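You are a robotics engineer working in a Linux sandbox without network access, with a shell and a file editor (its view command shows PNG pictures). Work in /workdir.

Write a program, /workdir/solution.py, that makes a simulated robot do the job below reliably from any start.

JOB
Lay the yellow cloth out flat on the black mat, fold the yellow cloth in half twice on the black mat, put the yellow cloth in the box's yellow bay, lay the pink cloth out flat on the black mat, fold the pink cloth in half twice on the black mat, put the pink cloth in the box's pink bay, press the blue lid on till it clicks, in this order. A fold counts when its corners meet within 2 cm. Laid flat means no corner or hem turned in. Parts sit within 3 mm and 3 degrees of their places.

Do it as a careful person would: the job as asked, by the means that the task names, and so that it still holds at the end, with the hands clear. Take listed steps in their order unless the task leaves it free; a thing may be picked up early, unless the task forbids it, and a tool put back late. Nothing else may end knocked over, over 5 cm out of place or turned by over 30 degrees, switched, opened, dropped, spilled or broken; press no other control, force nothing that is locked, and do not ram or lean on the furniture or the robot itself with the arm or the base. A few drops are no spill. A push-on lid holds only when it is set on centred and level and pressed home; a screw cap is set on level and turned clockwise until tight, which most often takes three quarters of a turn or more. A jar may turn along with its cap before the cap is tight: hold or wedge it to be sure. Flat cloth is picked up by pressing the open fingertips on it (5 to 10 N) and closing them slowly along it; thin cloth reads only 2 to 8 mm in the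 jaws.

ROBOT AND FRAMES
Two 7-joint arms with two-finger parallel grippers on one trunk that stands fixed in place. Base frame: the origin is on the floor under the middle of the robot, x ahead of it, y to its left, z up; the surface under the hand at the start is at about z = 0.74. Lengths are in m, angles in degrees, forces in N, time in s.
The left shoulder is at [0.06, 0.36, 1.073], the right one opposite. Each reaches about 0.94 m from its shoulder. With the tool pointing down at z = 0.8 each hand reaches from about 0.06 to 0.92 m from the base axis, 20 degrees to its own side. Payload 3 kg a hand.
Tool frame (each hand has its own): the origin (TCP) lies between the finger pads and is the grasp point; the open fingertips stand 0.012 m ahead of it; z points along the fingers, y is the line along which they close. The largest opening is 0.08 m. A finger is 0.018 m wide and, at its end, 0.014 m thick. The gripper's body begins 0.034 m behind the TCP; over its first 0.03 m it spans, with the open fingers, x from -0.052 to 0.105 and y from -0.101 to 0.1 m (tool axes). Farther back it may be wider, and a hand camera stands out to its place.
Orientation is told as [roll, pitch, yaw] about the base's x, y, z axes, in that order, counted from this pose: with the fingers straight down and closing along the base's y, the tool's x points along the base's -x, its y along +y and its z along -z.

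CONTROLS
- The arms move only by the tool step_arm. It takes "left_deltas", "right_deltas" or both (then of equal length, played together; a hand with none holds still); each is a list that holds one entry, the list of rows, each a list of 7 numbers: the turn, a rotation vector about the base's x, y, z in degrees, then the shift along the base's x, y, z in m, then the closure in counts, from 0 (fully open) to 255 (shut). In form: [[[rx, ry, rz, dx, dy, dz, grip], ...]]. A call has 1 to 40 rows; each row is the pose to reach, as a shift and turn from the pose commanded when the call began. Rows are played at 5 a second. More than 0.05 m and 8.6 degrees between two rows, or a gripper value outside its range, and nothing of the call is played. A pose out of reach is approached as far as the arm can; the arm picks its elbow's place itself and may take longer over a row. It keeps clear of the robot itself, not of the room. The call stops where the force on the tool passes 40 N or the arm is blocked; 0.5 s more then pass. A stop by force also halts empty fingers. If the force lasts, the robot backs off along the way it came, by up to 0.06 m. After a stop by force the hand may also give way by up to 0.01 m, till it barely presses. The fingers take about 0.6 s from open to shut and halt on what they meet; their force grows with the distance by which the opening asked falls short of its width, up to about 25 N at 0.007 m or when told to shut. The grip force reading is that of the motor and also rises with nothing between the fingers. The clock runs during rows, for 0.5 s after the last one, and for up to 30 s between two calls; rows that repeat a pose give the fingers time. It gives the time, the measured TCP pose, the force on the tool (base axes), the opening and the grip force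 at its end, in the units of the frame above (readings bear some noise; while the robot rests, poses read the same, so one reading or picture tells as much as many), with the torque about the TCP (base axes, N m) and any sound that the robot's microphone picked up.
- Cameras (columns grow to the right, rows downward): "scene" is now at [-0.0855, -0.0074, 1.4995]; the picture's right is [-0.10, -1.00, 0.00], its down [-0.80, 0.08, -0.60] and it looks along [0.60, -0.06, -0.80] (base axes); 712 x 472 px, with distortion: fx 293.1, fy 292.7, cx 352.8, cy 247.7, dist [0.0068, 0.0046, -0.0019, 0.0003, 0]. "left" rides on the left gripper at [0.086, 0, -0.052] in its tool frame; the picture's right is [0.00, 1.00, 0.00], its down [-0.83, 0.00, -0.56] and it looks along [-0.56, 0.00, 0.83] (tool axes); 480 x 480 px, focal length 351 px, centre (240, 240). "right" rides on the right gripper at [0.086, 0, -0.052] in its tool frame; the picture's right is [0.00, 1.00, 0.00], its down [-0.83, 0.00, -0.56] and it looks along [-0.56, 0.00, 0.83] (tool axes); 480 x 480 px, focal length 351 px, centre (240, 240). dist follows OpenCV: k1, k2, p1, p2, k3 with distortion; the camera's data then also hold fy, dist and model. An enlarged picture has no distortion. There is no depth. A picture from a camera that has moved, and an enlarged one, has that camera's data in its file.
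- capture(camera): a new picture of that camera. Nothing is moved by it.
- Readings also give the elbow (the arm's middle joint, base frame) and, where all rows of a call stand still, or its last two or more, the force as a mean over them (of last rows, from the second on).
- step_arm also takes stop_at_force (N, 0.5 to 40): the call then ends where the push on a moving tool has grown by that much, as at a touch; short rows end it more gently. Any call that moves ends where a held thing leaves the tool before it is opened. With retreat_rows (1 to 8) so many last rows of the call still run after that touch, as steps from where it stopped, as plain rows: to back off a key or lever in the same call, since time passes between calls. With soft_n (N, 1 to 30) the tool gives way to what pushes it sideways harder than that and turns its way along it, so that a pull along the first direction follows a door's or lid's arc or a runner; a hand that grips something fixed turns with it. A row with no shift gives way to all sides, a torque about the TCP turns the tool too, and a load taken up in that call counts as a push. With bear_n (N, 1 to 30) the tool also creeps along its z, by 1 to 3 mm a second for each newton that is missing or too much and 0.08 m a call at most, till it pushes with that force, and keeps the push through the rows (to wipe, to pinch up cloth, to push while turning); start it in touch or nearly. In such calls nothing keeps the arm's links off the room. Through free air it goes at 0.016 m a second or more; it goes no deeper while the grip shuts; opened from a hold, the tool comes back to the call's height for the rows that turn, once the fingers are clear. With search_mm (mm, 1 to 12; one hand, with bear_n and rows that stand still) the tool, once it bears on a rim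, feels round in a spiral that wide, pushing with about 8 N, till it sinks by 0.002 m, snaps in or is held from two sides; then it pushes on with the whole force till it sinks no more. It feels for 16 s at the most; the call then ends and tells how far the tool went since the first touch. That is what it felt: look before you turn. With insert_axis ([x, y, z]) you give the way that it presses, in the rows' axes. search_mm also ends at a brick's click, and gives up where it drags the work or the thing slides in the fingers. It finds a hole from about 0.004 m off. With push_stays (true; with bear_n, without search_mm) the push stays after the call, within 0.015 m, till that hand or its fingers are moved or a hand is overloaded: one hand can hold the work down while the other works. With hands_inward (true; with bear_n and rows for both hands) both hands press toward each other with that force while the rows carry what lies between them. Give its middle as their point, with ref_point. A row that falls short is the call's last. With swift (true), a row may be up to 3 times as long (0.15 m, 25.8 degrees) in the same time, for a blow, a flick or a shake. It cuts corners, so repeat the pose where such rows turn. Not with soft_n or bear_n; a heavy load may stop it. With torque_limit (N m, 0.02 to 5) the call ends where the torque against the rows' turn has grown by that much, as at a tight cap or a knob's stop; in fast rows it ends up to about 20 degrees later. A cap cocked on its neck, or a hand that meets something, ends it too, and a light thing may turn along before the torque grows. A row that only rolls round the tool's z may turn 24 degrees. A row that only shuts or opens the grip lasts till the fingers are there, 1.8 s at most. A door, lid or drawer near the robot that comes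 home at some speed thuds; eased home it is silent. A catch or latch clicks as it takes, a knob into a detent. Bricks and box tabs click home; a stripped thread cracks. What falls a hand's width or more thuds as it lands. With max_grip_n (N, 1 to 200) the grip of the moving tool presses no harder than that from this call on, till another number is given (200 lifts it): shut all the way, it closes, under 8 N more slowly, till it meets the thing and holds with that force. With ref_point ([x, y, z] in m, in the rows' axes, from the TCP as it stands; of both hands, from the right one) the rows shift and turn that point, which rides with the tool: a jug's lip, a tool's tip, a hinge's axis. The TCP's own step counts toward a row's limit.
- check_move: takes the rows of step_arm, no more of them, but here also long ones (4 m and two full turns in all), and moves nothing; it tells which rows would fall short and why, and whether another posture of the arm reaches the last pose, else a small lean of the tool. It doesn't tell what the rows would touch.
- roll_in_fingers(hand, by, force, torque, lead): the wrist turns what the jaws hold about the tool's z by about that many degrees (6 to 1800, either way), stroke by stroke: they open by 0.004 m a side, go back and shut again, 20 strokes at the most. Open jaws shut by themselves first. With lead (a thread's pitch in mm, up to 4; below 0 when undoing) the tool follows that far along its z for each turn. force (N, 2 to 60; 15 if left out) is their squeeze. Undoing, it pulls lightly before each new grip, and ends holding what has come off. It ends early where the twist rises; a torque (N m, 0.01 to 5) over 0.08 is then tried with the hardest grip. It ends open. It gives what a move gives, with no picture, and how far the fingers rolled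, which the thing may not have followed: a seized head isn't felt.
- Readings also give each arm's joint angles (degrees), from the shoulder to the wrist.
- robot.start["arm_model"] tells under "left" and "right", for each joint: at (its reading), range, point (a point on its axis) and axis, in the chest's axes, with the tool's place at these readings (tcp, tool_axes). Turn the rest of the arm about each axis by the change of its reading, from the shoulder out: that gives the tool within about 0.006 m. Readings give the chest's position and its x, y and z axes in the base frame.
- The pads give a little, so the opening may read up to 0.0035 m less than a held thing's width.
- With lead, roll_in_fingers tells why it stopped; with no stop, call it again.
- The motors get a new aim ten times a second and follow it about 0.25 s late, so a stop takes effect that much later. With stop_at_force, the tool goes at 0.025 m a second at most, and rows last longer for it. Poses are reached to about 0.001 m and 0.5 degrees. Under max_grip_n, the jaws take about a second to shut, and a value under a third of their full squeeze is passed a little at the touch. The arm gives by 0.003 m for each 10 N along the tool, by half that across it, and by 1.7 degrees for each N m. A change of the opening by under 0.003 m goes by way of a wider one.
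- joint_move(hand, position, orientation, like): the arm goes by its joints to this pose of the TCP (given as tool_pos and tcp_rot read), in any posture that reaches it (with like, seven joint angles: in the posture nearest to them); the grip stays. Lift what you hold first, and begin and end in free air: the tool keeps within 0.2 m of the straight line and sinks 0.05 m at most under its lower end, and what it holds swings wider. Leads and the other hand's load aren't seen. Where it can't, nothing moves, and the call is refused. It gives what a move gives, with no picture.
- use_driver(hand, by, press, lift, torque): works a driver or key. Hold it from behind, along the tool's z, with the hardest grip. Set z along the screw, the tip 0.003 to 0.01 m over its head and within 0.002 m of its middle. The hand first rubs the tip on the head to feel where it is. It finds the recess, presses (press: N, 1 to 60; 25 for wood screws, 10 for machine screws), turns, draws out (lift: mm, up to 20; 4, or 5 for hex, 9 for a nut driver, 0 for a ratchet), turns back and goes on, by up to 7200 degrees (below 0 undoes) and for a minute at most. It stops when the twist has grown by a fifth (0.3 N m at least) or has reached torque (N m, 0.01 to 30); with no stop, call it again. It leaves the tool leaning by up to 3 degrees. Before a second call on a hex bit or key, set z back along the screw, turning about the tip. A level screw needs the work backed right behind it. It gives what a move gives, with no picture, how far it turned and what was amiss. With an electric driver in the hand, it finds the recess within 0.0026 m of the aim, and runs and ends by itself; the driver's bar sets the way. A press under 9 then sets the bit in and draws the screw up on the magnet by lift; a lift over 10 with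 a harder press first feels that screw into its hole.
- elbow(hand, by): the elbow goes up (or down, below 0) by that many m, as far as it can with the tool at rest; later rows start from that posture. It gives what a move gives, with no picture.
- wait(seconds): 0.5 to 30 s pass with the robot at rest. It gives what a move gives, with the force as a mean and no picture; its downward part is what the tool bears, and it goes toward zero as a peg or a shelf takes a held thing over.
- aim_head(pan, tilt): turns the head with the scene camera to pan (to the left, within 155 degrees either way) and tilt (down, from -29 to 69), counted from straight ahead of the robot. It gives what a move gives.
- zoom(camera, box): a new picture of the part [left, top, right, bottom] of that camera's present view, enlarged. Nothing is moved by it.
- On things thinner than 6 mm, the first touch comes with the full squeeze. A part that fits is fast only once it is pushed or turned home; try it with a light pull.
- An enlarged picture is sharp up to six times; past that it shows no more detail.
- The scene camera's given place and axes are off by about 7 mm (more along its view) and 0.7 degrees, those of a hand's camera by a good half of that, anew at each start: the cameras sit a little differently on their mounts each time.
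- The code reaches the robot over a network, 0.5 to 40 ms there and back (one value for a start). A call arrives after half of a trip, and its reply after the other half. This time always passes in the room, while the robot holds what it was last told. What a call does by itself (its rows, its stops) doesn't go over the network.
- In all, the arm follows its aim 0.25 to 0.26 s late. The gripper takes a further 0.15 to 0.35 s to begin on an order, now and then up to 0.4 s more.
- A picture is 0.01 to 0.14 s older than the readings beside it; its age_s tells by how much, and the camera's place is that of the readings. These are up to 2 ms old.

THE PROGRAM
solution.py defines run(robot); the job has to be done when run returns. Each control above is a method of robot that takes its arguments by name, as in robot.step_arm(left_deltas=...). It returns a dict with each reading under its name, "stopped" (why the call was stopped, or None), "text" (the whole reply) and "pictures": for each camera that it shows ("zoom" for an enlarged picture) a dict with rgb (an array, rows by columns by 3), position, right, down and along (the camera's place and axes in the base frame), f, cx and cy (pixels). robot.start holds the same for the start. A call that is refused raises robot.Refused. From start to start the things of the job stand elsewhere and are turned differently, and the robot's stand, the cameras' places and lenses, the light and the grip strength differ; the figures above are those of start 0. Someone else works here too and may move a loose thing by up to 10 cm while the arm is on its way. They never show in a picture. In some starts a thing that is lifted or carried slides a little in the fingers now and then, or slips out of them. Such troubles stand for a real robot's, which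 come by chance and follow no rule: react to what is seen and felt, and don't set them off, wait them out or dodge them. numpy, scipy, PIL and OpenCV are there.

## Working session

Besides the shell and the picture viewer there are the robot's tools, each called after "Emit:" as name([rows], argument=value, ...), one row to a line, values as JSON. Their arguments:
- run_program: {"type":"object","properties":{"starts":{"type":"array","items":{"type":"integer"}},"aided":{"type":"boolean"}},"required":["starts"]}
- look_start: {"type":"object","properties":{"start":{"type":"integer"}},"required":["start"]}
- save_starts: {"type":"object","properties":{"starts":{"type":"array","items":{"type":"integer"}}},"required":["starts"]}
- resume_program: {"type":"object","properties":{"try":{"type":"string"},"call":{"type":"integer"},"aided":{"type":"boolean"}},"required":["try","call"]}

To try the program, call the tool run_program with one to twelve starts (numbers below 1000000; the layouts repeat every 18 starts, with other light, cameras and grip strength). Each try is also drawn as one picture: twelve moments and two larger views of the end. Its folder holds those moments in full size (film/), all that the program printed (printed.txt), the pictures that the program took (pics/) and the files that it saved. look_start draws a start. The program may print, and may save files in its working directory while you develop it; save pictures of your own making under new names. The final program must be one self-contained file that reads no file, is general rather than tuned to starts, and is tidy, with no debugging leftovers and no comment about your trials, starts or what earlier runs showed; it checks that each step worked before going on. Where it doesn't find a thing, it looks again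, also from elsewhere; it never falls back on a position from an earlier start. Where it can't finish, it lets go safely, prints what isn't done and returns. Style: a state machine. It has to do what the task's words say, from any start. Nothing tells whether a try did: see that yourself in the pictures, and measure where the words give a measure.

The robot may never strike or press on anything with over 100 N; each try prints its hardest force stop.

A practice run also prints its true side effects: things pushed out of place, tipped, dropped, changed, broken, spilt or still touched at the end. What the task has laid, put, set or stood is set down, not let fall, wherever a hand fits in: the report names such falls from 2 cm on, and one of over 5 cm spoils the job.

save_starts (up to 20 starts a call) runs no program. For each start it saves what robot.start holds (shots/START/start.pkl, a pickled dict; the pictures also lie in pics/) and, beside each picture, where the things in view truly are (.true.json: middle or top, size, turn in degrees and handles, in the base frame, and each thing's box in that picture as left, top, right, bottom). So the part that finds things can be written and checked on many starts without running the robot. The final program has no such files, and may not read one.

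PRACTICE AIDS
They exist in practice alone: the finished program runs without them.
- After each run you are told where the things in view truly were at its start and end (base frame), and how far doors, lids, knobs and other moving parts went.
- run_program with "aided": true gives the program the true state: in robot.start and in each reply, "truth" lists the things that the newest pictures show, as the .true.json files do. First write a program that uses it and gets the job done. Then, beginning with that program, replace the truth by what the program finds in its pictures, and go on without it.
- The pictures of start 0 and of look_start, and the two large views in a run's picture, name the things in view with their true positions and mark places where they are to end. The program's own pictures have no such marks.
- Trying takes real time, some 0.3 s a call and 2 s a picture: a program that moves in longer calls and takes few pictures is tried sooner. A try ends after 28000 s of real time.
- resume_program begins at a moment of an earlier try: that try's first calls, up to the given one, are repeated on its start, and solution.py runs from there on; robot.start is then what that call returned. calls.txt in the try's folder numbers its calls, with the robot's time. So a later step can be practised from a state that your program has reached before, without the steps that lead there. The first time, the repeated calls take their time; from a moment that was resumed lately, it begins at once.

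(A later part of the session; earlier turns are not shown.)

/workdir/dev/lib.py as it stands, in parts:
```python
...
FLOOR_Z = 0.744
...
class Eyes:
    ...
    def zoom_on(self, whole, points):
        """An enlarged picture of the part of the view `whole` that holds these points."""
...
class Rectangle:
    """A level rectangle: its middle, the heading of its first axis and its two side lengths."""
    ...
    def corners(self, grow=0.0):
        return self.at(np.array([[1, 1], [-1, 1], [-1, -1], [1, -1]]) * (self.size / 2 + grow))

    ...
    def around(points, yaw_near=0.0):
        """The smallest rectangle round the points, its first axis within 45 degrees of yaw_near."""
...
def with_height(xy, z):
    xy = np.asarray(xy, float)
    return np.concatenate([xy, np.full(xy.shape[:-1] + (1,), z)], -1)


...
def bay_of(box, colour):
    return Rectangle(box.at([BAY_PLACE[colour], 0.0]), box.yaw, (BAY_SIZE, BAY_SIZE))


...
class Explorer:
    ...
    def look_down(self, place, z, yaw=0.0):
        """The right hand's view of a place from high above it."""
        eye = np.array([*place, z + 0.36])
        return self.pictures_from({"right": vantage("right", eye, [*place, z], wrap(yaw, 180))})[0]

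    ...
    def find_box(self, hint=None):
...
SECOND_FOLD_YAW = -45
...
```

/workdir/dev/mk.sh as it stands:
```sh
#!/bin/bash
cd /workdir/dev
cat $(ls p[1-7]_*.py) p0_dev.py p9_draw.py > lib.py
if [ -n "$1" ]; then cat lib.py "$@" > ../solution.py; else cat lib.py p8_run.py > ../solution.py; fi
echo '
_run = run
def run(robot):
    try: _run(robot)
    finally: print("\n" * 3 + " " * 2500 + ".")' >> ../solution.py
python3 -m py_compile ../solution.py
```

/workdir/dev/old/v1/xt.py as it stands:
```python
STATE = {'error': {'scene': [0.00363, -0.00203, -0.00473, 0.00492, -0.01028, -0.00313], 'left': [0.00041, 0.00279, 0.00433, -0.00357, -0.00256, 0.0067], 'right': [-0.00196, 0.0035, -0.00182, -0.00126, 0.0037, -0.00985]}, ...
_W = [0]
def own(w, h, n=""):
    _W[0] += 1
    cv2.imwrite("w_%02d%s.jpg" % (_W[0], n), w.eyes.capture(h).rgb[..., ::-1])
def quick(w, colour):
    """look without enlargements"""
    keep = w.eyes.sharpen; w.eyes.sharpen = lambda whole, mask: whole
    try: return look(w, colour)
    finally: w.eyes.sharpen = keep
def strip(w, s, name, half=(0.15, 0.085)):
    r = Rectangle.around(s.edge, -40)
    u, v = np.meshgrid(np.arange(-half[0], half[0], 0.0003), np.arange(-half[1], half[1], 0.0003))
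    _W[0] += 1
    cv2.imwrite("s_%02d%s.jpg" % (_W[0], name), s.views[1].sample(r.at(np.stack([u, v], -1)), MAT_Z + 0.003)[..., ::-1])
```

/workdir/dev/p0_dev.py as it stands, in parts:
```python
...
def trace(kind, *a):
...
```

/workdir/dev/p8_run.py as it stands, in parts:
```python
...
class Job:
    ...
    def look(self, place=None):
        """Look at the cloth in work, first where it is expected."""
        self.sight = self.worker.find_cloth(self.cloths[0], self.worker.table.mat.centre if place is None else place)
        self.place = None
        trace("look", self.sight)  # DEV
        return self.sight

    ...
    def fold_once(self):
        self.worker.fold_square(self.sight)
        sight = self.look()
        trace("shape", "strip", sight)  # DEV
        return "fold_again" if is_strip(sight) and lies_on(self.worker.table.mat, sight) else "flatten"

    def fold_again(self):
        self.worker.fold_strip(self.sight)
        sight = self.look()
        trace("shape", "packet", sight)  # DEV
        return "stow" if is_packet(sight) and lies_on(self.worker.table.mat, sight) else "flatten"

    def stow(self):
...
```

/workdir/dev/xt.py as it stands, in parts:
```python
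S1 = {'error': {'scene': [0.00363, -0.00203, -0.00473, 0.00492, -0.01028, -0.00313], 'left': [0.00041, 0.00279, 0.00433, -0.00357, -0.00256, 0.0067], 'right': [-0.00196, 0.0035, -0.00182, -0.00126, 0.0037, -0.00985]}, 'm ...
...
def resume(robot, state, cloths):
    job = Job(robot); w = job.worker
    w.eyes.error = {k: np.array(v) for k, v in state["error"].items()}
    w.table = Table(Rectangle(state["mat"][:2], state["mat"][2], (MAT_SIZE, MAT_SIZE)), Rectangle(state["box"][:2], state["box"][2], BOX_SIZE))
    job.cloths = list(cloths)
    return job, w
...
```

```bash
cd /workdir/dev; cat p6_judge.py p8_run.py p0_dev.py p9_draw.py xt.py e30.py e31.py e32.py; cat log.sh last.sh
```

```text
# ---------------------------------------------------------------- judging a cloth and choosing the next move

def side_lengths(corners):
    return np.linalg.norm(corners - np.roll(corners, 1, 0), axis=1)


def lies_on(mat, sight):
    return mat.outside(sight.edge).max() < -0.002


def is_flat(sight):
    """Whether the cloth shows as a whole square with four real corners."""
    if sight.area < 0.055:
        return False
    tips = sight.corners_by(0)
    corners = np.array([tip.xy for tip in tips])
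    sides = side_lengths(corners)
    stray = np.min([np.abs(cross(unit(corners[k] - corners[k - 1]), sight.edge - corners[k])) for k in range(4)], 0)
    skew = abs(dist(corners[0], corners[2]) - dist(corners[1], corners[3]))
    trace("   flat? stray, sides, skew", stray.max(), sides, skew, np.array([t.belief for t in tips]).round(2))  # DEV
    return (stray.max() < 0.007 and np.ptp(sides) < 0.01 and sides.min() > 0.24 and skew < 0.015
            and min(tip.belief for tip in tips) > 0.3)


def is_strip(sight):
    """Whether the outline is that of a cloth folded once, corner on corner."""
    width, length = sorted(sight.rectangle.size)
    return 0.118 < width < 0.137 and 0.245 < length < 0.27 and sight.area > 0.9 * width * length


def is_packet(sight):
    """Whether the outline is that of a cloth folded twice, corner on corner."""
    size = sight.rectangle.size
    return 0.115 < size.min() and size.max() < 0.14 and sight.area > 0.85 * size.prod()


def choose_slide(table, sight):
    """The slide that promises to smooth the cloth most, or None."""
    options = []
    for belief, a, b in sight.edges():
        plan = belief > 0.4 and dist(a.xy, b.xy) > 0.22 and table.plan_slide(sight, a, b)
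        if plan:
            first, last = (np.mean([poses[h][:2] for h in HANDS], 0) for poses in plan)
            shortfall = CLOTH_SIZE - sight.area / dist(a.xy, b.xy)
            options.append((belief + 8 * dist(first, last) + 10 * shortfall - abs(plan[0]["left"][5] + 90) / 200, plan))
    return max(options, key=lambda option: option[0])[1] if options else None


def choose_spread(table, sight, tried):
    """The two tips most likely to be the ends of one hem, as (pair, way), or None."""
    options = [(belief, a, b) for belief, a, b in sight.edges() if dist(a.xy, b.xy) > 0.125]
    options += [(np.interp(dist(a.xy, b.xy), [0.24, 0.32], [0.15, 0.3]), a, b)
                for a, b in itertools.combinations(sight.tips, 2) if dist(a.xy, b.xy) > 0.24]
    options = [(value * (0.35 if was_tried(a, tried) and was_tried(b, tried) else 1.0), a, b) for value, a, b in options]
    best, chosen = 0.0, None
    for value, a, b in sorted(options, key=lambda option: -option[0])[:6]:
        plan = value >= max(best, 0.15) and table.plan_spread(sight, a, b)
        if plan and value * (1.1 - 0.07 * plan[0]) > best:
            best, chosen = value * (1.1 - 0.07 * plan[0]), plan[1:]
    return chosen


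def choose_drag(table, sight, tried):
    """The tip most likely to be a corner, as (hand, grip, tip), or None."""
    def promise(tip):
        return tip.belief + 2 * dist(tip.xy, sight.centre) - 0.7 * was_tried(tip, tried)

    for tip in sorted(sight.tips, key=promise, reverse=True):
        plan = table.plan_drag(sight, tip)
        if plan:
            return (*plan, tip)
    return None


def was_tried(tip, places):
    return any(dist(tip.xy, place) < 0.055 for place in places)


# ---------------------------------------------------------------- the job

class Job:
    """The state machine: each state does one step, checks it and names the next state."""

    MOST_PASSES = {"survey": 3, "begin_cloth": 3, "flatten": 60, "fold_once": 8, "fold_again": 8, "stow": 6,
                   "close_box": 7, "finish": 3}

    def __init__(self, robot):
        self.robot = robot
        self.worker = Worker(robot)
        self.cloths = ["yellow", "pink"]
        self.closed = False
        self.passes = collections.Counter()
        self.sight = None
        self.place = None
        self.lid = None
        self.tried = []
        self.slides = []

    def run(self, state="survey"):
        while state:
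            self.passes[state] += 1
            if self.passes[state] > self.MOST_PASSES[state]:
                break
            try:
                trace("STATE", state, self.passes[state], "t", round(self.worker.arms.reply["time_s"]))  # DEV
                state = getattr(self, state)()
            except (Mishap, self.robot.Refused) as trouble:
                print(f"{state}: {trouble}")
                self.let_go()
                state = "flatten" if state in ("fold_once", "fold_again", "stow") else state
        self.report()

    def let_go(self):
        """Set down whatever is held and raise the hands."""
        worker, self.sight = self.worker, None
        try:
            if not self.cloths and worker.holds_lid():
                worker.lay_lid_aside()
            worker.put_down()
        except (Mishap, self.robot.Refused) as trouble:
            print(f"letting go: {trouble}")

    def report(self):
        undone = [f"folding the {colour} cloth and putting it in its bay" for colour in self.cloths]
        undone += [] if self.closed else ["pressing the lid on"]
        print("Not done: " + "; ".join(undone) if undone else "Done: both cloths are folded and boxed, the lid is on.")

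    def look(self, place=None):
        """Look at the cloth in work, first where it is expected."""
        self.sight = self.worker.find_cloth(self.cloths[0], self.worker.table.mat.centre if place is None else place)
        self.place = None
        trace("look", self.sight)  # DEV
        return self.sight

    # ---- the states

    def survey(self):
        worker = self.worker
        worker.table = Table(worker.find_mat(), None)
        worker.table.box = worker.find_box()
        trace("state", worker)  # DEV
        return "begin_cloth"

    def begin_cloth(self):
        self.tried, self.slides = [], []
        self.sight = self.worker.find_cloth(self.cloths[0])
        return "flatten"

    def flatten(self):
        """One move toward a flat cloth on the mat."""
        worker, table = self.worker, self.worker.table
        sight, self.sight = self.sight or self.look(self.place), None
        if is_flat(sight) and lies_on(table.mat, sight):
            self.sight, self.tried, self.slides = sight, [], []
            trace("img", "flat", draw_sight(sight))  # DEV
            return "fold_once"
        self.place = sight.centre
        gaining = not self.slides or (len(self.slides) < 3 and sight.area > min(self.slides[-1] + 0.001, 0.061))
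        slide = sight.area > 0.047 and gaining and choose_slide(table, sight)
        self.slides = self.slides + [sight.area] if slide else []
        if slide:
            trace("img", "slide", draw_sight(sight, [Grip(p[:2], p[5]) for poses in slide for p in poses.values()], gap=0.0))  # DEV
            self.tried = []
            worker.slide(*slide)
        elif table.box.outside(sight.cells).min() < -0.01:
            trace("img", "fetch", draw_sight(sight))  # DEV
            worker.fetch(sight)
        elif spread := choose_spread(table, sight, self.tried):
            trace("img", "spread", draw_sight(sight, list(spread[0].grips.values()), edges=list(sight.edges())))  # DEV
            self.tried = [grip.xy for grip in spread[0].grips.values()]
            worker.spread(*spread, sight.centre, gentle=sight.area > 0.048)
            self.tried = [worker.arms.aim[h][:2] for h in HANDS]
        elif drag := choose_drag(table, sight, self.tried):
            trace("img", "drag", draw_sight(sight, [drag[1]], edges=list(sight.edges())))  # DEV
            self.tried = [drag[1].xy]
            worker.drag(*drag)
            self.tried = [worker.arms.aim[drag[0]][:2]]
        else:
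            trace("img", "fetch", draw_sight(sight))  # DEV
            worker.fetch(sight)
        self.place = None
        return "flatten"

    def fold_once(self):
        self.worker.fold_square(self.sight)
        sight = self.look()
        trace("shape", "strip", sight)  # DEV
        return "fold_again" if is_strip(sight) and lies_on(self.worker.table.mat, sight) else "flatten"

    def fold_again(self):
        self.worker.fold_strip(self.sight)
        sight = self.look()
        trace("shape", "packet", sight)  # DEV
        return "stow" if is_packet(sight) and lies_on(self.worker.table.mat, sight) else "flatten"

    def stow(self):
        worker, colour = self.worker, self.cloths[0]
        trace("corner", worker, self.sight, Rectangle.around(self.sight.edge, SECOND_FOLD_YAW).corners()[1])  # DEV
        worker.table.box = worker.find_box(worker.table.box)
        worker.stow(self.sight, colour)
        worker.table.box = worker.find_box(worker.table.box)
        bay = bay_of(worker.table.box, colour)
        sight = self.look(bay.centre)
        trace("shape", "bay", sight)  # DEV
        trace("corner", worker, sight, bay.at(-np.sign([BAY_PLACE[colour], -1]) * 0.06))  # DEV
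        if bay.outside(sight.edge).max() > 0.004:
            return "flatten"
        self.cloths.pop(0)
        self.passes.clear()
        return "begin_cloth" if self.cloths else "close_box"

    def close_box(self):
        worker = self.worker
        worker.table.box = worker.find_box(worker.table.box)
        self.lid = worker.find_lid(PLATE_Z - 0.003, self.lid)
        worker.take_lid(self.lid)
        if not worker.press_lid_on():
            raise Mishap("the lid did not click")
        worker.leave_lid()
        return "finish"

    def finish(self):
        worker, box = self.worker, self.worker.table.box
        lid = worker.find_lid(HOME_PLATE_Z - 0.003, box)
        trace("lid off", lid.centre - box.centre, wrap(lid.yaw - box.yaw, 180))  # DEV
        worker.go_to({})
        self.closed = True
        return None


def run(robot):
    Job(robot).run()


import pickle, time
_T0 = time.time()
_H = []; _N = [0]; _O = [0]
def _write(name, im):
    cv2.imwrite(name + ".jpg", im[..., ::-1], [cv2.IMWRITE_JPEG_QUALITY, 92])
def trace(kind, *a):
    if kind == "step":
        arms, opt = a; l = arms.reply
        print("   . t=%.1f r%.0f" % (l["time_s"], time.time() - _T0), *["%s %s %s F%s w%.4f g%.0f" % (h[0].upper(), np.round(l[h + "_tool_pos"], 3).tolist(), np.round(l[h + "_tcp_rot"]).astype(int).tolist(), np.round(l[h + "_contact_force"]).astype(int).tolist(), l[h + "_grip_width"], l[h + "_grip_force"]) for h in ("left", "right")], opt or "", ("STOP:" + l["stopped"][:150]) if l["stopped"] else "", *[s[:200] for s in l["text"].split("\n") if s and not s.startswith(("time_s", "left_", "right_", "chest", "head", "left joints", "right joints", "stopped in", "force stops", "stops so"))], flush=True)
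    elif kind == "calib":
        x, r, n = a
        print("calib mat", np.round(x[:4], 4), "rms %.2f" % np.sqrt(np.mean(np.minimum(r[:-18] ** 2, 4))), n, np.round(x[4:] * 1000, 1).tolist())
    elif kind == "state":
        w = a[0]; t = w.table
        print("RESTORE", repr(dict(error={k: v.round(5).tolist() for k, v in w.eyes.error.items()}, mat=[*t.mat.centre.round(4).tolist(), round(t.mat.yaw, 2)], box=[*t.box.centre.round(4).tolist(), round(t.box.yaw, 2)])))
    elif kind == "look":
        s = a[0]; r = s.rectangle
        print("   area %.4f %s yaw %.0f fill %.3f at %s" % (s.area, r.size.round(4), r.yaw, s.area / r.size.prod(), r.centre.round(3)))
    elif kind == "shape":
        name, s = a
        if name in ("strip", "notch"):
            r = Rectangle.around(s.edge, -40)
            u, v = np.meshgrid(np.arange(-0.15, 0.15, 0.0003), np.arange(0.085, -0.085, -0.0003))
            _write("%02d_%s" % (_N[0], name), s.views[0].sample(r.at(np.stack([u, v], -1)), MAT_Z + 0.003))
        else:
            _write("%02d_%s" % (_N[0], name), s.views[0 if name == "packet" else 1].from_above(Grid(s.centre, 0.1, 0.0003), MAT_Z + 0.006))
    elif kind == "hem":
        im = a[0].copy(); k = np.arange(0, len(im), 6)
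        im[k, a[1][k]] = (0, 255, 0); im[k, a[2][k]] = (0, 0, 255)
        im = cv2.resize(im.transpose(1, 0, 2), None, fx=2.5, fy=1, interpolation=cv2.INTER_NEAREST)
        cv2.putText(im, "%.3f" % a[3], (5, 200), 0, 0.6, (255, 255, 255), 1); _O[0] += 1; _H.append(im)
        if "DEVDIR" not in globals(): _write("%02d_hem%02d" % (_N[0], _O[0]), im)
    elif kind == "corner":
        w, s, c = a; out = unit(c - s.centre)
        h = "left" if s.centre[1] > w.table.mat.centre[1] - 0.1 else "right"
        v = w.pictures_from({h: vantage(h, np.array([*(c + out * 0.10), 0.97]), [*c, 0.748])})[0]
        z = w.eyes.zoom_on(v, with_height(Rectangle(c, 0, (0.09, 0.09)).corners(), 0.748))
        g = Grid(c - out * 0.012, 0.04, 0.00016); im = z.from_above(g, 0.748).copy()
        cv2.line(im, (10, 485), (10 + 125, 485), (0, 255, 0), 3)
        _write("%02d_corner" % _N[0], im)
    elif kind == "save":
        _N[0] += 1
        name = "%02d_%s" % (_N[0], a[0])
        def plain(o):
            if isinstance(o, View):
                d = dict(o.__dict__); d["rgb"] = cv2.imencode(".png", o.rgb)[1]; return ("View", d)
            if isinstance(o, Rectangle): return ("Rect", dict(o.__dict__))
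            if isinstance(o, (list, tuple)): return [plain(i) for i in o]
            if isinstance(o, dict): return {k: plain(v) for k, v in o.items()}
            return o
        pickle.dump(plain(a[1]), open(name + ".pkl", "wb")); print("saved", name, "real %.0f" % (time.time() - _T0))
    elif kind == "own":
        _O[0] += 1; cv2.imwrite("%02d_own%02d%s.jpg" % (_N[0], _O[0], a[1][0]), a[0].eyes.zoom(a[1], [130, 200, 350, 420]).rgb[..., ::-1])
    elif kind == "hang":
        if a[0].arms.aim["left"][1] - a[0].arms.aim["right"][1] < 0.14: _write("%02d_hang" % _N[0], a[0].eyes.zoom("left", [90, 30, 390, 330]).rgb)
    elif kind == "img":
        print("  ", a[0], _N[0]); _write("%02d_%s" % (_N[0], a[0]), a[1])
    else:
        print(kind, *[np.round(i, 4).tolist() if isinstance(i, (np.ndarray, float)) else i for i in a], flush=True)


def draw_sight(sight, marks=(), centre=None, half=0.2, cell=0.0008, edges=(), gap=None):
    grid = Grid(sight.centre if centre is None else centre, half, cell)
    v = sight.views[1]
    im = v.from_above(grid, MAT_Z + 0.005).copy()
    at = lambda t, d=0.0: grid.pixels(v.raised(t.xy + t.out * d, MAT_Z + t.height, MAT_Z + 0.005))
    for i, t in enumerate(sight.tips):
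        p, q = at(t), at(t, 0.02)
        col = (0, 255, 0) if t.belief > 0.5 else (0, 200, 255)
        cv2.line(im, tuple((p + (q - p) * 0.15).astype(int)), tuple((p + (q - p) * 0.5).astype(int)), col, 1)
        cv2.putText(im, "%d" % min(99, t.belief * 100), tuple((q + [-9, 5]).astype(int)), 0, 0.5, col, 1, cv2.LINE_AA)
    for k, (val, a, b) in enumerate(sorted(edges, key=lambda e: -e[0])[:2]):
        col = [(0, 0, 255), (255, 255, 255)][k]
        cv2.line(im, tuple(at(a).astype(int)), tuple(at(b).astype(int)), col, 1, cv2.LINE_AA)
        cv2.putText(im, "%d" % (val * 100), tuple(((at(a) + at(b)) / 2).astype(int)), 0, 0.7, col, 2, cv2.LINE_AA)
    for m in marks:
        for k in (1, -1):
            q = Rectangle(m.xy + k * direction(m.yaw + 90) * ((m.gap if gap is None else gap) / 2 + 0.007), m.yaw, (0.018, 0.014))
            cv2.polylines(im, [grid.pixels(q.corners()).astype(np.int32)], True, (255, 0, 0) if m.pressed else (255, 0, 255), 1, cv2.LINE_AA)
    cv2.putText(im, "%d" % (sight.area * 1e4), (5, grid.size - 8), 0, 0.8, (0, 255, 255), 2, cv2.LINE_AA)
    return im

S1 = {'error': {'scene': [0.00363, -0.00203, -0.00473, 0.00492, -0.01028, -0.00313], 'left': [0.00041, 0.00279, 0.00433, -0.00357, -0.00256, 0.0067], 'right': [-0.00196, 0.0035, -0.00182, -0.00126, 0.0037, -0.00985]}, 'mat': [0.544, 0.0705, 0.31], 'box': [0.555, -0.205, 0.0]}
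S0 = {'error': {'scene': [-0.0063, -0.00619, -0.00329, 0.01815, 0.00926, 0.01978], 'left': [-0.00043, -0.00214, 0.00124, -0.00494, -0.00038, -0.00154], 'right': [-0.0039, -0.0004, 0.00313, -0.00106, 0.00121, 0.0051]}, 'mat': [0.4454, 0.0194, -0.48], 'box': [0.455, -0.254, -0.49]}
S4 = {'error': {'scene': [0.00132, -0.00994, -0.00424, -0.0001, -0.00843, -0.00048], 'left': [0.00081, 0.00146, -6e-05, -0.00612, 0.00415, -0.00239], 'right': [-0.00317, -0.0028, 0.00219, 0.00191, 0.00336, 0.0007]}, 'mat': [0.6454, 0.069, 0.14], 'box': [0.655, -0.2058, 0.13]}
_W = [0]
def resume(robot, state, cloths):
    job = Job(robot); w = job.worker
    w.eyes.error = {k: np.array(v) for k, v in state["error"].items()}
    w.table = Table(Rectangle(state["mat"][:2], state["mat"][2], (MAT_SIZE, MAT_SIZE)), Rectangle(state["box"][:2], state["box"][2], BOX_SIZE))
    job.cloths = list(cloths)
    return job, w
def own(w, h, n=""):
    _W[0] += 1; _write("%02d_w%02d%s" % (_N[0], _W[0], n), w.eyes.capture(h).rgb)
def near_view(w, target, z=0.76, half=0.1):
    if not hasattr(w, "scene"): w.scene = w.eyes.capture("scene")
    _W[0] += 1; _write("%02d_w%02d" % (_N[0], _W[0]), w.eyes.zoom_on(w.scene, with_height(Rectangle(target, 0, (2 * half, 2 * half)).corners(), z)).rgb)
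def side_view(w, c, az, h="left", elev=25, d=0.2, half=0.075, z=0.748):
    eye = np.array([*(c + direction(az) * d * math.cos(math.radians(elev))), z + d * math.sin(math.radians(elev))])
    w.pictures_from({h: aimed(eye, [*c, z], wrap(az + 180, 360, -SIDE[h] * 45))})
    v = w.eyes.capture(h); v = w.eyes.zoom_on(v, with_height(np.array([c + perp(direction(az)) * half, c - perp(direction(az)) * half]), z))
    _W[0] += 1; _write("%02d_w%02d" % (_N[0], _W[0]), v.rgb[::-1, ::-1][120:360])
def tips_pic(w, n=""):
    _W[0] += 1; _write("%02d_w%02d%s" % (_N[0], _W[0], n), w.eyes.zoom("left", [150, 270, 330, 450]).rgb[:330])
def land(w, job, lean=22, back=0.10, tilt=0, views=True):
    arms = w.arms
    pair = Pair({h: Grip(arms.aim[h][:2]) for h in HANDS}, lean=lean)
    half = CLOTH_SIZE / 2; yaw = SECOND_FOLD_YAW; forward = direction(yaw); centre = w.table.mat.centre + [0.01, 0.0]
    w.carry([pair.at(pair.centre, pair.yaw, half + 0.015)], step=0.03); own(w, "left"); print("hang", [arms.width(h) for h in HANDS])
    start = centre - forward * (half / 2 + back)
    w.carry(pair.swing(start, yaw, (half + 0.015,) * 2)[1:], rest=3)
    w.carry([{h: leaned(p, -forward, tilt) for h, p in pair.at(centre + forward * (half / 2 - a), yaw, z).items()} for a, z in ((0.055, 0.03), (0.02, 0.018), (0.006, 0.008))], step=0.025)
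    own(w, "left")
    arms.set_gap({h: 0.03 for h in HANDS}); own(w, "left")
    arms.move({h: [arms.shifted(h, *(forward * 0.012), 0.012), arms.shifted(h, *(forward * 0.02), 0.08)] for h in HANDS})
    s = job.look(); trace("shape", "packet", s); print("call", w.arms.reply["time_s"])
    r = Rectangle.around(s.edge, SECOND_FOLD_YAW)
    if views: side_view(w, r.at([0, 0.06]), 45)
def run(robot):
    job, w = resume(robot, S1, ["pink"])
    job.look(); print(job.fold_once()); print(job.fold_again())
    trace("corner", w, job.sight, Rectangle.around(job.sight.edge, SECOND_FOLD_YAW).corners()[1])
def stow2(w, sight, colour, path, film=(), reach=0.028, step=0.02):
    arms, box, h = w.arms, w.table.box, "right"
    packet = Rectangle.around(sight.edge, SECOND_FOLD_YAW)
    out = unit(packet.corners()[3] - packet.centre)
    yaw = wrap(heading(out) + 90, 180); w.scoop(sight.edge[np.argmax(sight.edge @ out)], out, yaw, reach=reach); own(w, h)
    sx, sy = np.sign([BAY_PLACE[colour], -box.local(packet.centre)[1]])
    course = unit(np.array([sx, sy]) @ box.axes); aside = unit(np.array([-sx, sy]) @ box.axes)
    bay = bay_of(box, colour).centre
    tail = arms.aim[h][:2] - 0.125 * out
    for k, (a, b, height) in enumerate(path):
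        goal = bay + course * a + aside * b
        for q in np.linspace(arms.aim[h][:2], goal, 30): tail = q + 0.125 * unit(tail - q)
        print("model heading", round(heading(goal - tail)))
        w.carry([{h: pose(goal, FLOOR_Z + TIP + height, yaw + wrap(heading(goal - tail) - heading(out)))}], step=step)
        if k in film: near_view(w, goal - course * 0.07, 0.77, 0.12)
    arms.set_gap({h: 0.016})
    arms.move({h: [arms.shifted(h, dz=0.015), arms.shifted(h, dz=0.08)]})
    s = w.find_cloth(sight.colour, bay); trace("shape", "bay", s)
    v = w.pictures_from({h: vantage(h, np.array([*(bay - course * 0.06), 0.95]), [*(bay - course * 0.06), 0.75])})[0]; c = bay - course * 0.07; _write("%02d_corner" % _N[0], w.eyes.zoom_on(v, with_height(Rectangle(c, 0, (0.09, 0.09)).corners(), 0.75)).from_above(Grid(c, 0.045, 0.0002), 0.75))
def bay_corner(w, c):
    h = "right"; v = w.pictures_from({h: vantage(h, np.array([*c, 0.95]), [*c, 0.75])})[0]
    _write("%02d_corner" % _N[0], w.eyes.zoom_on(v, with_height(Rectangle(c, 0, (0.09, 0.09)).corners(), 0.75)).from_above(Grid(c, 0.045, 0.0002), 0.75))
def stow3(w, sight, colour, path, film=(), reach=0.028, step=0.02, side=0.0):
    arms, box, h = w.arms, w.table.box, "right"
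    packet = Rectangle.around(sight.edge, SECOND_FOLD_YAW)
    out = packet.axes[0]; d = sight.edge - packet.at([0.06, side])
    point = sight.edge[np.argmin(5 * np.abs(cross(out, d)) + np.abs(d @ out))]
    yaw = wrap(heading(out) + 90, 180); w.scoop(point, out, yaw, reach=reach); own(w, h)
    course = -box.axes[1]; aside = box.axes[0] * np.sign(BAY_PLACE[colour])
    bay = bay_of(box, colour).centre + box.axes[0] * side
    tail = arms.aim[h][:2] - 0.08 * out
    for k, (a, b, height) in enumerate(path):
        goal = bay + course * a + aside * b
        for q in np.linspace(arms.aim[h][:2], goal, 30): tail = q + 0.08 * unit(tail - q)
        print("model heading", round(heading(goal - tail)))
        w.carry([{h: pose(goal, FLOOR_Z + TIP + height, yaw + wrap(heading(goal - tail) - heading(out)))}], step=step)
        if k in film: near_view(w, goal - course * 0.05, 0.77, 0.12)
    arms.set_gap({h: 0.02})
    arms.move({h: [arms.shifted(h, dz=0.015), arms.shifted(h, dz=0.08)]})
    s = w.find_cloth(sight.colour, bay); trace("shape", "bay", s)
    bay_corner(w, bay + [0.05, 0.05])
def run(robot):
    job, w = resume(robot, S1, ["pink"])
    s = job.look(); w.stow(s, "yellow"); bay = bay_of(w.table.box, "yellow").centre
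    w.table.box = w.find_box(w.table.box)
    s = w.find_cloth("pink", bay); trace("shape", "bay", s); bay_corner(w, bay + [0.05, 0.05])
#!/bin/bash
grep -v '^   \. \|^saved\|RESTORE\|^ *\.$\|^ *$\|^spot\|^calib\|^outline\|^span' $1/printed.txt | sed 's/STATE flatten/F/; s/STATE //; s/area //; s/flat? stray, sides, skew/f?/' | cut -c1-${2:-110} | tr '\n' ';' | tr -s ' ' | cut -c1-6000; echo
grep 'STOP\|out of reach' $1/printed.txt | grep -v 'as much as\|has grown' | sed 's/the readings are.*//; s/approached as far as the arm can//' | cut -c1-300 | head -6
#!/bin/bash
# last.sh cols h [dir]: log + montage of the jpg pictures of the newest run
d=${3:-$(ls -d ../runs/* | tail -1)}; echo $d; ./log.sh $d
python3 mont.py ${1:-5} ${2:-380} $(ls -tr $d/*.jpg | grep -v '/o_' | sort -s -t/ -k4,4.2n)
```

```bash
cd /workdir/dev; cat load.py mont.py; ls ../runs | tail -30; ls ../runs/055* ../runs/054*; df -h /workdir | tail -1
```

```text
import pickle, cv2, numpy as np
import lib
def load(path):
    def back(o):
        if isinstance(o, tuple) and len(o) == 2 and o[0] == 'View':
            v = lib.View.__new__(lib.View); v.__dict__.update(o[1]); v.rgb = cv2.imdecode(v.rgb, 1); return v
        if isinstance(o, tuple) and len(o) == 2 and o[0] == 'Rect':
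            v = lib.Rectangle.__new__(lib.Rectangle); v.__dict__.update(o[1]); return v
        if isinstance(o, (list, tuple)): return [back(i) for i in o]
        if isinstance(o, dict): return {k: back(v) for k, v in o.items()}
        return o
    return back(pickle.load(open(path, 'rb')))
def show(im, name='m'): cv2.imwrite(f'/workdir/dev/{name}.png', im[..., ::-1] if im.ndim == 3 else im)
import sys, cv2, numpy as np, glob, os
def mont(files, out, cols=3, h=480, label=True):
    ims = []
    for f in files:
        im = cv2.imread(f) if isinstance(f, str) else f
        im = cv2.resize(im, (int(im.shape[1] * h / im.shape[0]), h), interpolation=cv2.INTER_AREA)
        if label and isinstance(f, str): cv2.putText(im, os.path.basename(f)[:-4], (4, 16), 0, 0.5, (0, 255, 0), 1)
        ims.append(im)
    rows = [np.hstack(ims[i:i + cols]) for i in range(0, len(ims), cols)]
    W = max(r.shape[1] for r in rows)
    cv2.imwrite(out, np.vstack([np.pad(r, ((0, 0), (0, W - r.shape[1]), (0, 0))) for r in rows]))
if __name__ == '__main__':
    mont([f for f in sys.argv[3:] if os.path.exists(f)], '/workdir/dev/m.png', int(sys.argv[1]), int(sys.argv[2]))
028_start1
029_start1
030_start1
031_start1
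032_start1
033_start1
034_start1
035_start1
036_start1
037_start1
038_start1
039_start3
039_start4
040_start3
041_start3
042_start0
042_start4
043_start1
044_start1
045_start1
046_start1
047_start1
048_start1
049_start1
050_start1
051_start1
052_start1
053_start1
054_start1
055_start1
../runs/054_start1:
01_sight.pkl
01_w01.jpg
01_w02.jpg
01_w03.jpg
01_w04.jpg
01_w05.jpg
01_w06.jpg
02_bay.jpg
02_corner.jpg
02_sight.pkl
calls.txt
film
film.png
pics
printed.txt
solution.py

../runs/055_start1:
01_sight.pkl
02_box.pkl
03_bay.jpg
03_corner.jpg
03_sight.pkl
calls.txt
film
film.png
pics
printed.txt
solution.py
/dev/vda        252G  4.3G   77G   6% /
```

```bash
cd /workdir/dev; cat > e30.py <<'E'
def run(robot):
    job, w = resume(robot, S1, ["pink"])
    job.look(); print(job.fold_once()); print(job.fold_again())
    trace("corner", w, job.sight, Rectangle.around(job.sight.edge, SECOND_FOLD_YAW).corners()[1])
    w.stow(job.sight, "pink"); w.table.box = w.find_box(w.table.box)
    bay = bay_of(w.table.box, "pink").centre
    v = w.look_down(bay, FLOOR_Z); trace("save", "inbay", dict(whole=v, fine=w.eyes.zoom_on(v, with_height(bay_of(w.table.box, "pink").corners(0.02), FLOOR_Z)), box=w.table.box))
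    job.cloths = []
    job.run("close_box")
E
./mk.sh p8_run.py xt.py e30.py
```

```text
(no output)
```

Emit:
resume_program(try="031_start1", call=231)

```text
start 1: the program ran to its end; ended at 465 s after 149 calls; force stops 1, the hardest at 40 N; side effects: none; picture: runs/056_start1/film.png
truly, at the start (base frame, m): yellow cloth middle [0.449, 0.402, 0.761]; black mat top [0.545, 0.07, 0.742], turned -90.0 degrees; box's yellow bay top [0.467, -0.205, 0.744], turned -90.0 degrees; pink cloth middle [0.72, 0.404, 0.755]; box's pink bay top [0.642, -0.205, 0.744], turned -90.0 degrees; blue lid middle [0.555, -0.412, 0.757], turned -93.0 degrees; grey wipe box middle [0.555, -0.205, 0.76], turned -90.0 degrees; folded work t-shirt middle [0.575, 0.728, 0.769], turned -89.0 degrees; folded work t-shirt middle [0.571, 0.718, 0.749], turned -91.0 degrees
truly, at the end (base frame, m): yellow cloth middle [0.449, 0.402, 0.761]; black mat top [0.545, 0.07, 0.742], turned -90.0 degrees; box's yellow bay top [0.467, -0.206, 0.744], turned -90.0 degrees; pink cloth middle [0.634, -0.217, 0.75]; box's pink bay top [0.642, -0.206, 0.744], turned -90.0 degrees; blue lid middle [0.554, -0.206, 0.791], turned -90.0 degrees; ring nut middle [0.49, -0.625, 0.744], turned -90.0 degrees; yellow knob middle [0.565, -0.615, 0.749], turned -160.0 degrees; thumb nut middle [0.425, -0.66, 0.746], turned -90.0 degrees; ring nut middle [0.49, -0.672, 0.744], turned -90.0 degrees; blue knob middle [0.565, -0.667, 0.749], turned -110.0 degrees; folded work t-shirt middle [0.575, 0.728, 0.769], turned -89.0 degrees; thumb nut middle [0.425, -0.72, 0.746], turned -90.0 degrees; ring nut middle [0.49, -0.719, 0.744], turned -90.0 degrees; folded work t-shirt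 middle [0.571, 0.718, 0.749], turned -91.0 degrees; red knob middle [0.565, -0.719, 0.749], turned -50.0 degrees
                                                                                                                                                                                                                                                                                                                                                                                                                                                                                                                                                                                                                                                                                                                                                                                                                                                                                                                                                                                                                                                                                                                                                                                                                                                                                                                                                                                                                                                                                                                                                                                                                                                                                                                                                                                                                                                                                                                                                                                                                                                                                                                                                                                                                                                                                                                                                                              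                                                                                                                                                                                                                    .
```

```bash
cd /workdir/dev; ./last.sh 4 380; grep -n 'STOP' ../runs/056_start1/printed.txt | cut -c1-330
```

```text
../runs/056_start1
 0.0646 [0.258 0.2556] yaw 1 fill 0.979 at [0.562 0.068];ridge [0.0026, 0.0024];cusp 0.0333; 0.0318 [0.2588 0.1251] yaw -39 fill 0.984 at [0.539 0.076];fold_again;bared 0.0005;bared 0.0017;bared 0.0072;bared 0.009;ridge [0.0001, 0.0033];cusp -0.0021;ridge [0.0004, 0.0022];cusp -0.0021;ridge [0.0023, 0.0023];cusp nan; 0.0156 [0.1346 0.1286] yaw 44 fill 0.902 at [0.549 0.08 ];stow;scooped 0.0094;close_box 1 t 429;lies_at [0.6505, 0.6572, 0.4917, 0.649, 0.6578, 0.3045, 0.6066, 0.6087, 0.6064];heard snap [0.5518, -0.206, 0.7984, 0.0, 1.2, 0.0];finish 1 t 462;lid off [-0.0007, -0.0017] 0.0796;Done: both cloths are folded and boxed, the lid is on.;

   . t=441.7 r317 L [0.45, 0.481, 1.078] [0, 0, 0] F[-1, 0, 1] w0.0799 g0 R [0.552, -0.411, 0.762] [0, 0, -3] F[0, 1, 1] w0.0596 g0 {'stop_at_force': 3} STOP:stopped in row 5 (right hand): the force on the tool passed its limit at 40 N (
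   . t=458.6 r344 L [0.45, 0.481, 1.078] [0, 0, 0] F[1, 0, 0] w0.0799 g0 R [0.552, -0.206, 0.798] [0, 1, 0] F[-2, 0, 2] w0.0202 g41 {'bear_n': 30, 'search_mm': 3} STOP:stopped in row 6 (right hand): it sank and bears again, or is held from two sides; the commanded pose is now the measured one the ri
120:   . t=441.7 r317 L [0.45, 0.481, 1.078] [0, 0, 0] F[-1, 0, 1] w0.0799 g0 R [0.552, -0.411, 0.762] [0, 0, -3] F[0, 1, 1] w0.0596 g0 {'stop_at_force': 3} STOP:stopped in row 5 (right hand): the force on the tool passed its limit at 40 N (the readings are from after the stop); the commanded pose is now the me
124:   . t=448.5 r327 L [0.45, 0.481, 1.078] [0, 0, 0] F[0, 0, 0] w0.0799 g0 R [0.554, -0.203, 0.805] [0, 0, 0] F[-1, 0, 0] w0.0201 g41 {'stop_at_force': 6} STOP:stopped in row 5 (right hand): the force on the tool changed by as much as was asked; the commanded pose now lies on the row's line, as far along as t
125:   . t=458.6 r344 L [0.45, 0.481, 1.078] [0, 0, 0] F[1, 0, 0] w0.0799 g0 R [0.552, -0.206, 0.798] [0, 1, 0] F[-2, 0, 2] w0.0202 g41 {'bear_n': 30, 'search_mm': 3} STOP:stopped in row 6 (right hand): it sank and bears again, or is held from two sides; the commanded pose is now the measured one the right tool went since the fi
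```

View /workdir/dev/m.png

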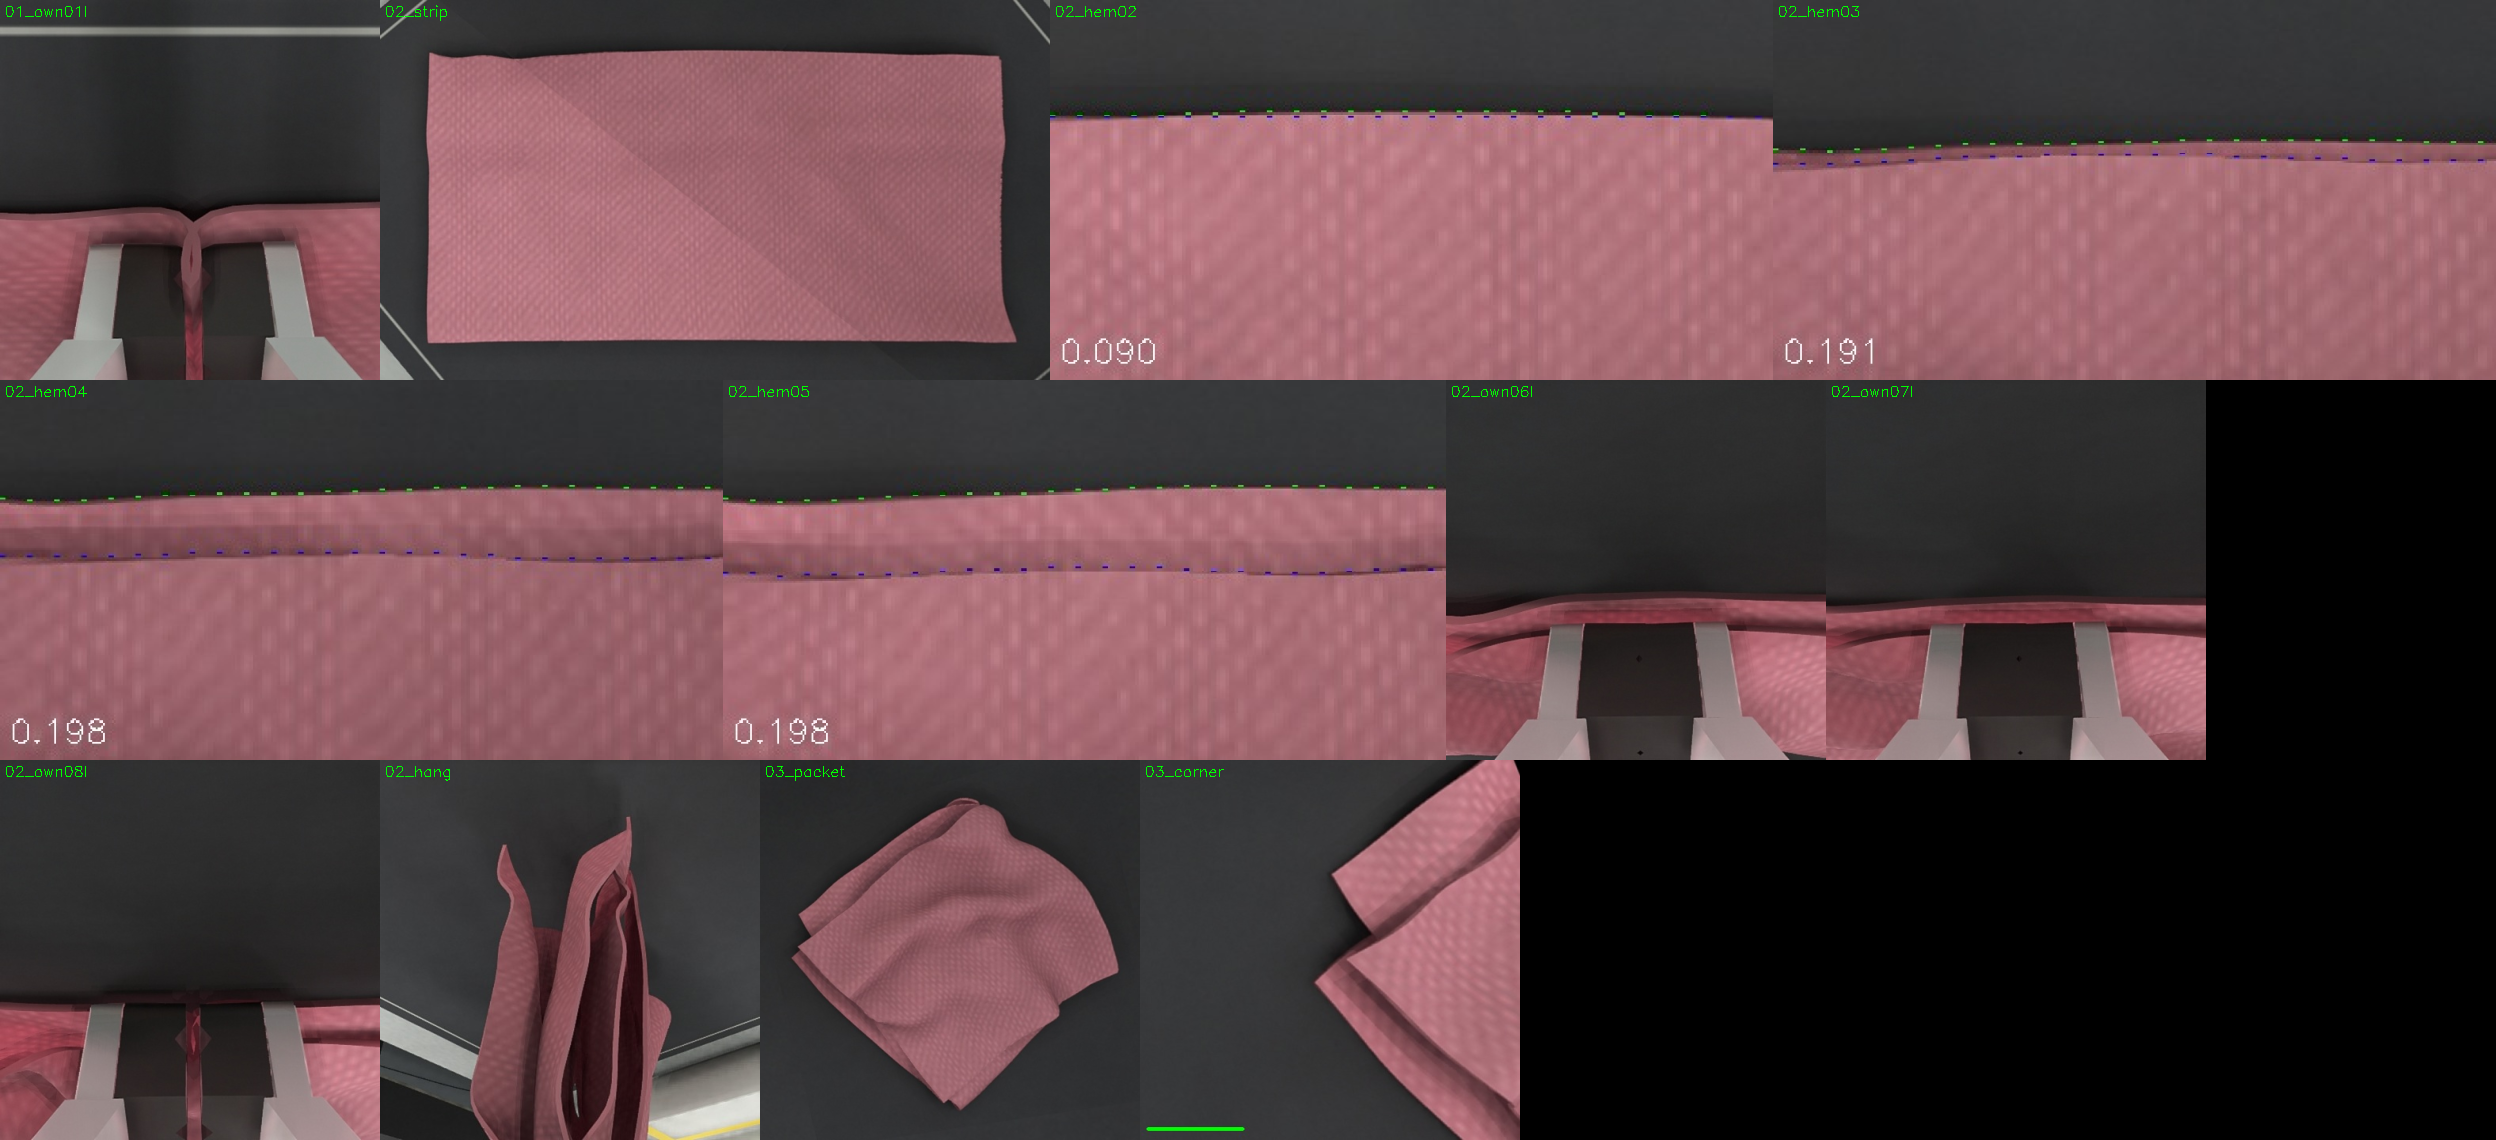

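```bash
cd /workdir/dev; ls -tr old old/v1 | tr '\n' ' '; echo; for r in ../runs/0[0-5]*; do echo "$(basename $r): $(awk '/^def run\(robot\):/{n++; s=""} {s=s $0 "\n"} /^_run = run/{exit} {last=s} END{printf "%s", last}' $r/solution.py | grep -c 'scoop')"; done | grep -v ': 0' | tr '\n' ' '; grep -l "def scoop" ../runs/*/solution.py | head -3; ls /workdir/*.md /workdir/dev/*.md /workdir/dev/*.txt 2>/dev/null
```

```text
old/v1: p0_dev.py p1_core.py p2_cloth.py p3_box.py p4_plan.py p5_hands.py p9_draw.py x1.py x2.py x3.py xt.py e20.py e24.py e25.py e26.py e27.py e28.py e29.py  old: m1.png m2.png e1.py e2.py xlib.py e3.py e4.py t1.py t2.py e5.py t3.py t4.py t5.py t6.py xw.py e6.py old_p2.txt t7.py xf.py e7.py e8.py e9.py xs.py e10.py m0.png e11.py xt.py e12.py e13.py e14.py e16.py xh.py e15.py e17.py p4_old.txt e20.py t8.py e21.py e22.py x1.py e23.py e24.py e26.py e27.py x3.py x2.py e25.py e28.py e29.py v1 
012_start5: 3 015_start5: 1 ../runs/012_start5/solution.py
../runs/013_start5/solution.py
../runs/014_start5/solution.py
/workdir/NOTES.mdawk: fatal: cannot open file `../runs/002_start1/solution.py' for reading: No such file or directory
```

```bash
cd /workdir/dev; grep -l scoop old/*.py old/v1/*.py; for f in $(grep -l scoop old/e*.py old/v1/e*.py); do echo "== $f"; cut -c1-170 $f | head -30; done | head -150
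```

```text
old/e12.py
old/e9.py
old/x2.py
old/x3.py
old/xs.py
old/v1/x2.py
old/v1/x3.py
== old/e12.py
def scoop1(w, h, edge, out, yaw, reach, clear, roll, push=6, steps=6):
    arms = w.arms; gap = reach + clear
    p = leaned(pose(edge - out * (reach - clear) / 2, PINCH_Z + 0.001, yaw), -out, roll)
    arms.gap[h] = gap
    arms.travel({h: p + [0, 0, 0.06, 0, 0, 0]}, rest=0)
    arms.play({h: [p + [0, 0, dz, 0, 0, 0] for dz in (0.03, 0.016, 0.008)]})
    w.touch_down([h], push)
    print("  moment", mom(w, h, out))
    gaps = np.linspace(gap, 0, steps + 1)[1:]
    rows = [arms.shifted(h, *(-out * (gap - g) / 2)) for g in gaps]
    arms.play({h: rows}, {h: list(gaps)}, bear_n=push)
    if arms.width(h) > 0.008: arms.set_gap({h: 0})
    print("  width", arms.width(h), mom(w, h, out))

def run(robot):
    w = Work(robot); w.restore(STATE); w.wholes = {}; arms = w.arms
    s = w.look("yellow"); r = report(s); truth(w, "yellow")
    long = int(np.argmax(r.size)); go = r.axes[long] * np.sign(r.axes[long][0])
    pts = outline(s.footprint, s.grid); d = pts - r.centre
    e = pts[np.argmin(np.abs(cross(go, d)) + (d @ go > 0))]; t = pts[np.argmin(np.abs(cross(go, d)) + (d @ go < 0))]
    print("edge", e, t, go)
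    arms.travel({"left": pose(e, 0.9, wrap(heading(go) + 90, 180, -90)), "right": aimed([*(r.centre + direction(-110) * 0.30), MAT_Z + 0.19], [*r.centre, MAT_Z + 0.03], 7
    reach = 0.03; h = "left"; mid = [*r.centre, MAT_Z]
    scoop1(w, h, e, -go, wrap(heading(go) + 90, 180, -90), reach, 0.007, 2.5)
    watch(w, "right", mid, half=0.1)
    p = arms.aim[h]; end = t - go * (reach - 0.006); R = dist(p[:2], end) / 2; way = []
    for k in np.linspace(0, 1, 13)[1:]:
        share = 0.5 * (k + (1 - math.cos(math.pi * k)) / 2)
        way.append(leaned(pose(p[:2] + (end - p[:2]) * share, PINCH_Z + 0.018 * k + 0.9 * R * math.sin(math.pi * k), p[5]), -go, 0))
        way[-1] = leaned(way[-1], -go, 25 * k)
== old/e9.py
STATE = {'error': {'scene': [-0.01166, -0.00152, 0.00619, -0.01867, -0.01388, 0.00905], 'left': [0.00301, 0.00325, 0.00423, 0.00202, 0.00764, 0.0181], 'right': [-0.00191,
def watch(w, cam, target, name, half=0.05):
    whole = w.wholes[cam] = w.wholes.get(cam) or w.eyes.capture(cam)
    v = w.eyes.zoom_on(whole, np.array(target) + np.array(list(itertools.product((-half, half), (-half, half), (0, 0.03)))))
    cv2.imwrite("w_%s.jpg" % name, v.rgb[::-1, ::-1, ::-1])


def scoop(w, name, edge, out, reach, clear, roll, still, push=6, steps=8):
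    """edge: point on the hem; inner finger's face `reach` inside, outer finger's face `clear` outside."""
    arms = w.arms; h = "left"; t = [*edge, MAT_Z]
    gap = reach + clear
    print("TRIAL", name, reach, clear, roll, still)
    p = leaned(pose(edge - out * (reach - clear) / 2, PINCH_Z + 0.001, wrap(heading(out) + 90, 180, -90)), -out, roll)
    arms.gap[h] = gap
    arms.travel({h: p + [0, 0, 0.045, 0, 0, 0]}, rest=0)
    arms.play({h: [p + [0, 0, dz, 0, 0, 0] for dz in (0.024, 0.014, 0.009)]})
    w.touch_down([h], push)
    gaps = np.linspace(gap, 0, steps + 1)[1:]
    rows = [arms.shifted(h, *(-out * still * (gap - g) / 2)) for g in gaps]
    arms.play({h: rows[:steps // 2]}, {h: list(gaps[:steps // 2])}, bear_n=push)
    watch(w, "right", t, name + "a")
    arms.play({h: rows[steps // 2:]}, {h: list(gaps[steps // 2:])}, bear_n=push)
    if arms.width(h) > 0.01: arms.set_gap({h: 0})
    watch(w, "right", t, name + "b")
    arms.move({h: arms.shifted(h, dz=0.035)}, step=0.02)
    watch(w, "right", t, name + "c")
    arms.move({h: arms.shifted(h, *(out * gap * (1 + still) / 2), dz=-0.03)}, step=0.015)
    arms.set_gap({h: 0.03})
    arms.move({h: arms.shifted(h, dz=0.05)})
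    watch(w, "right", t, name + "d")
```

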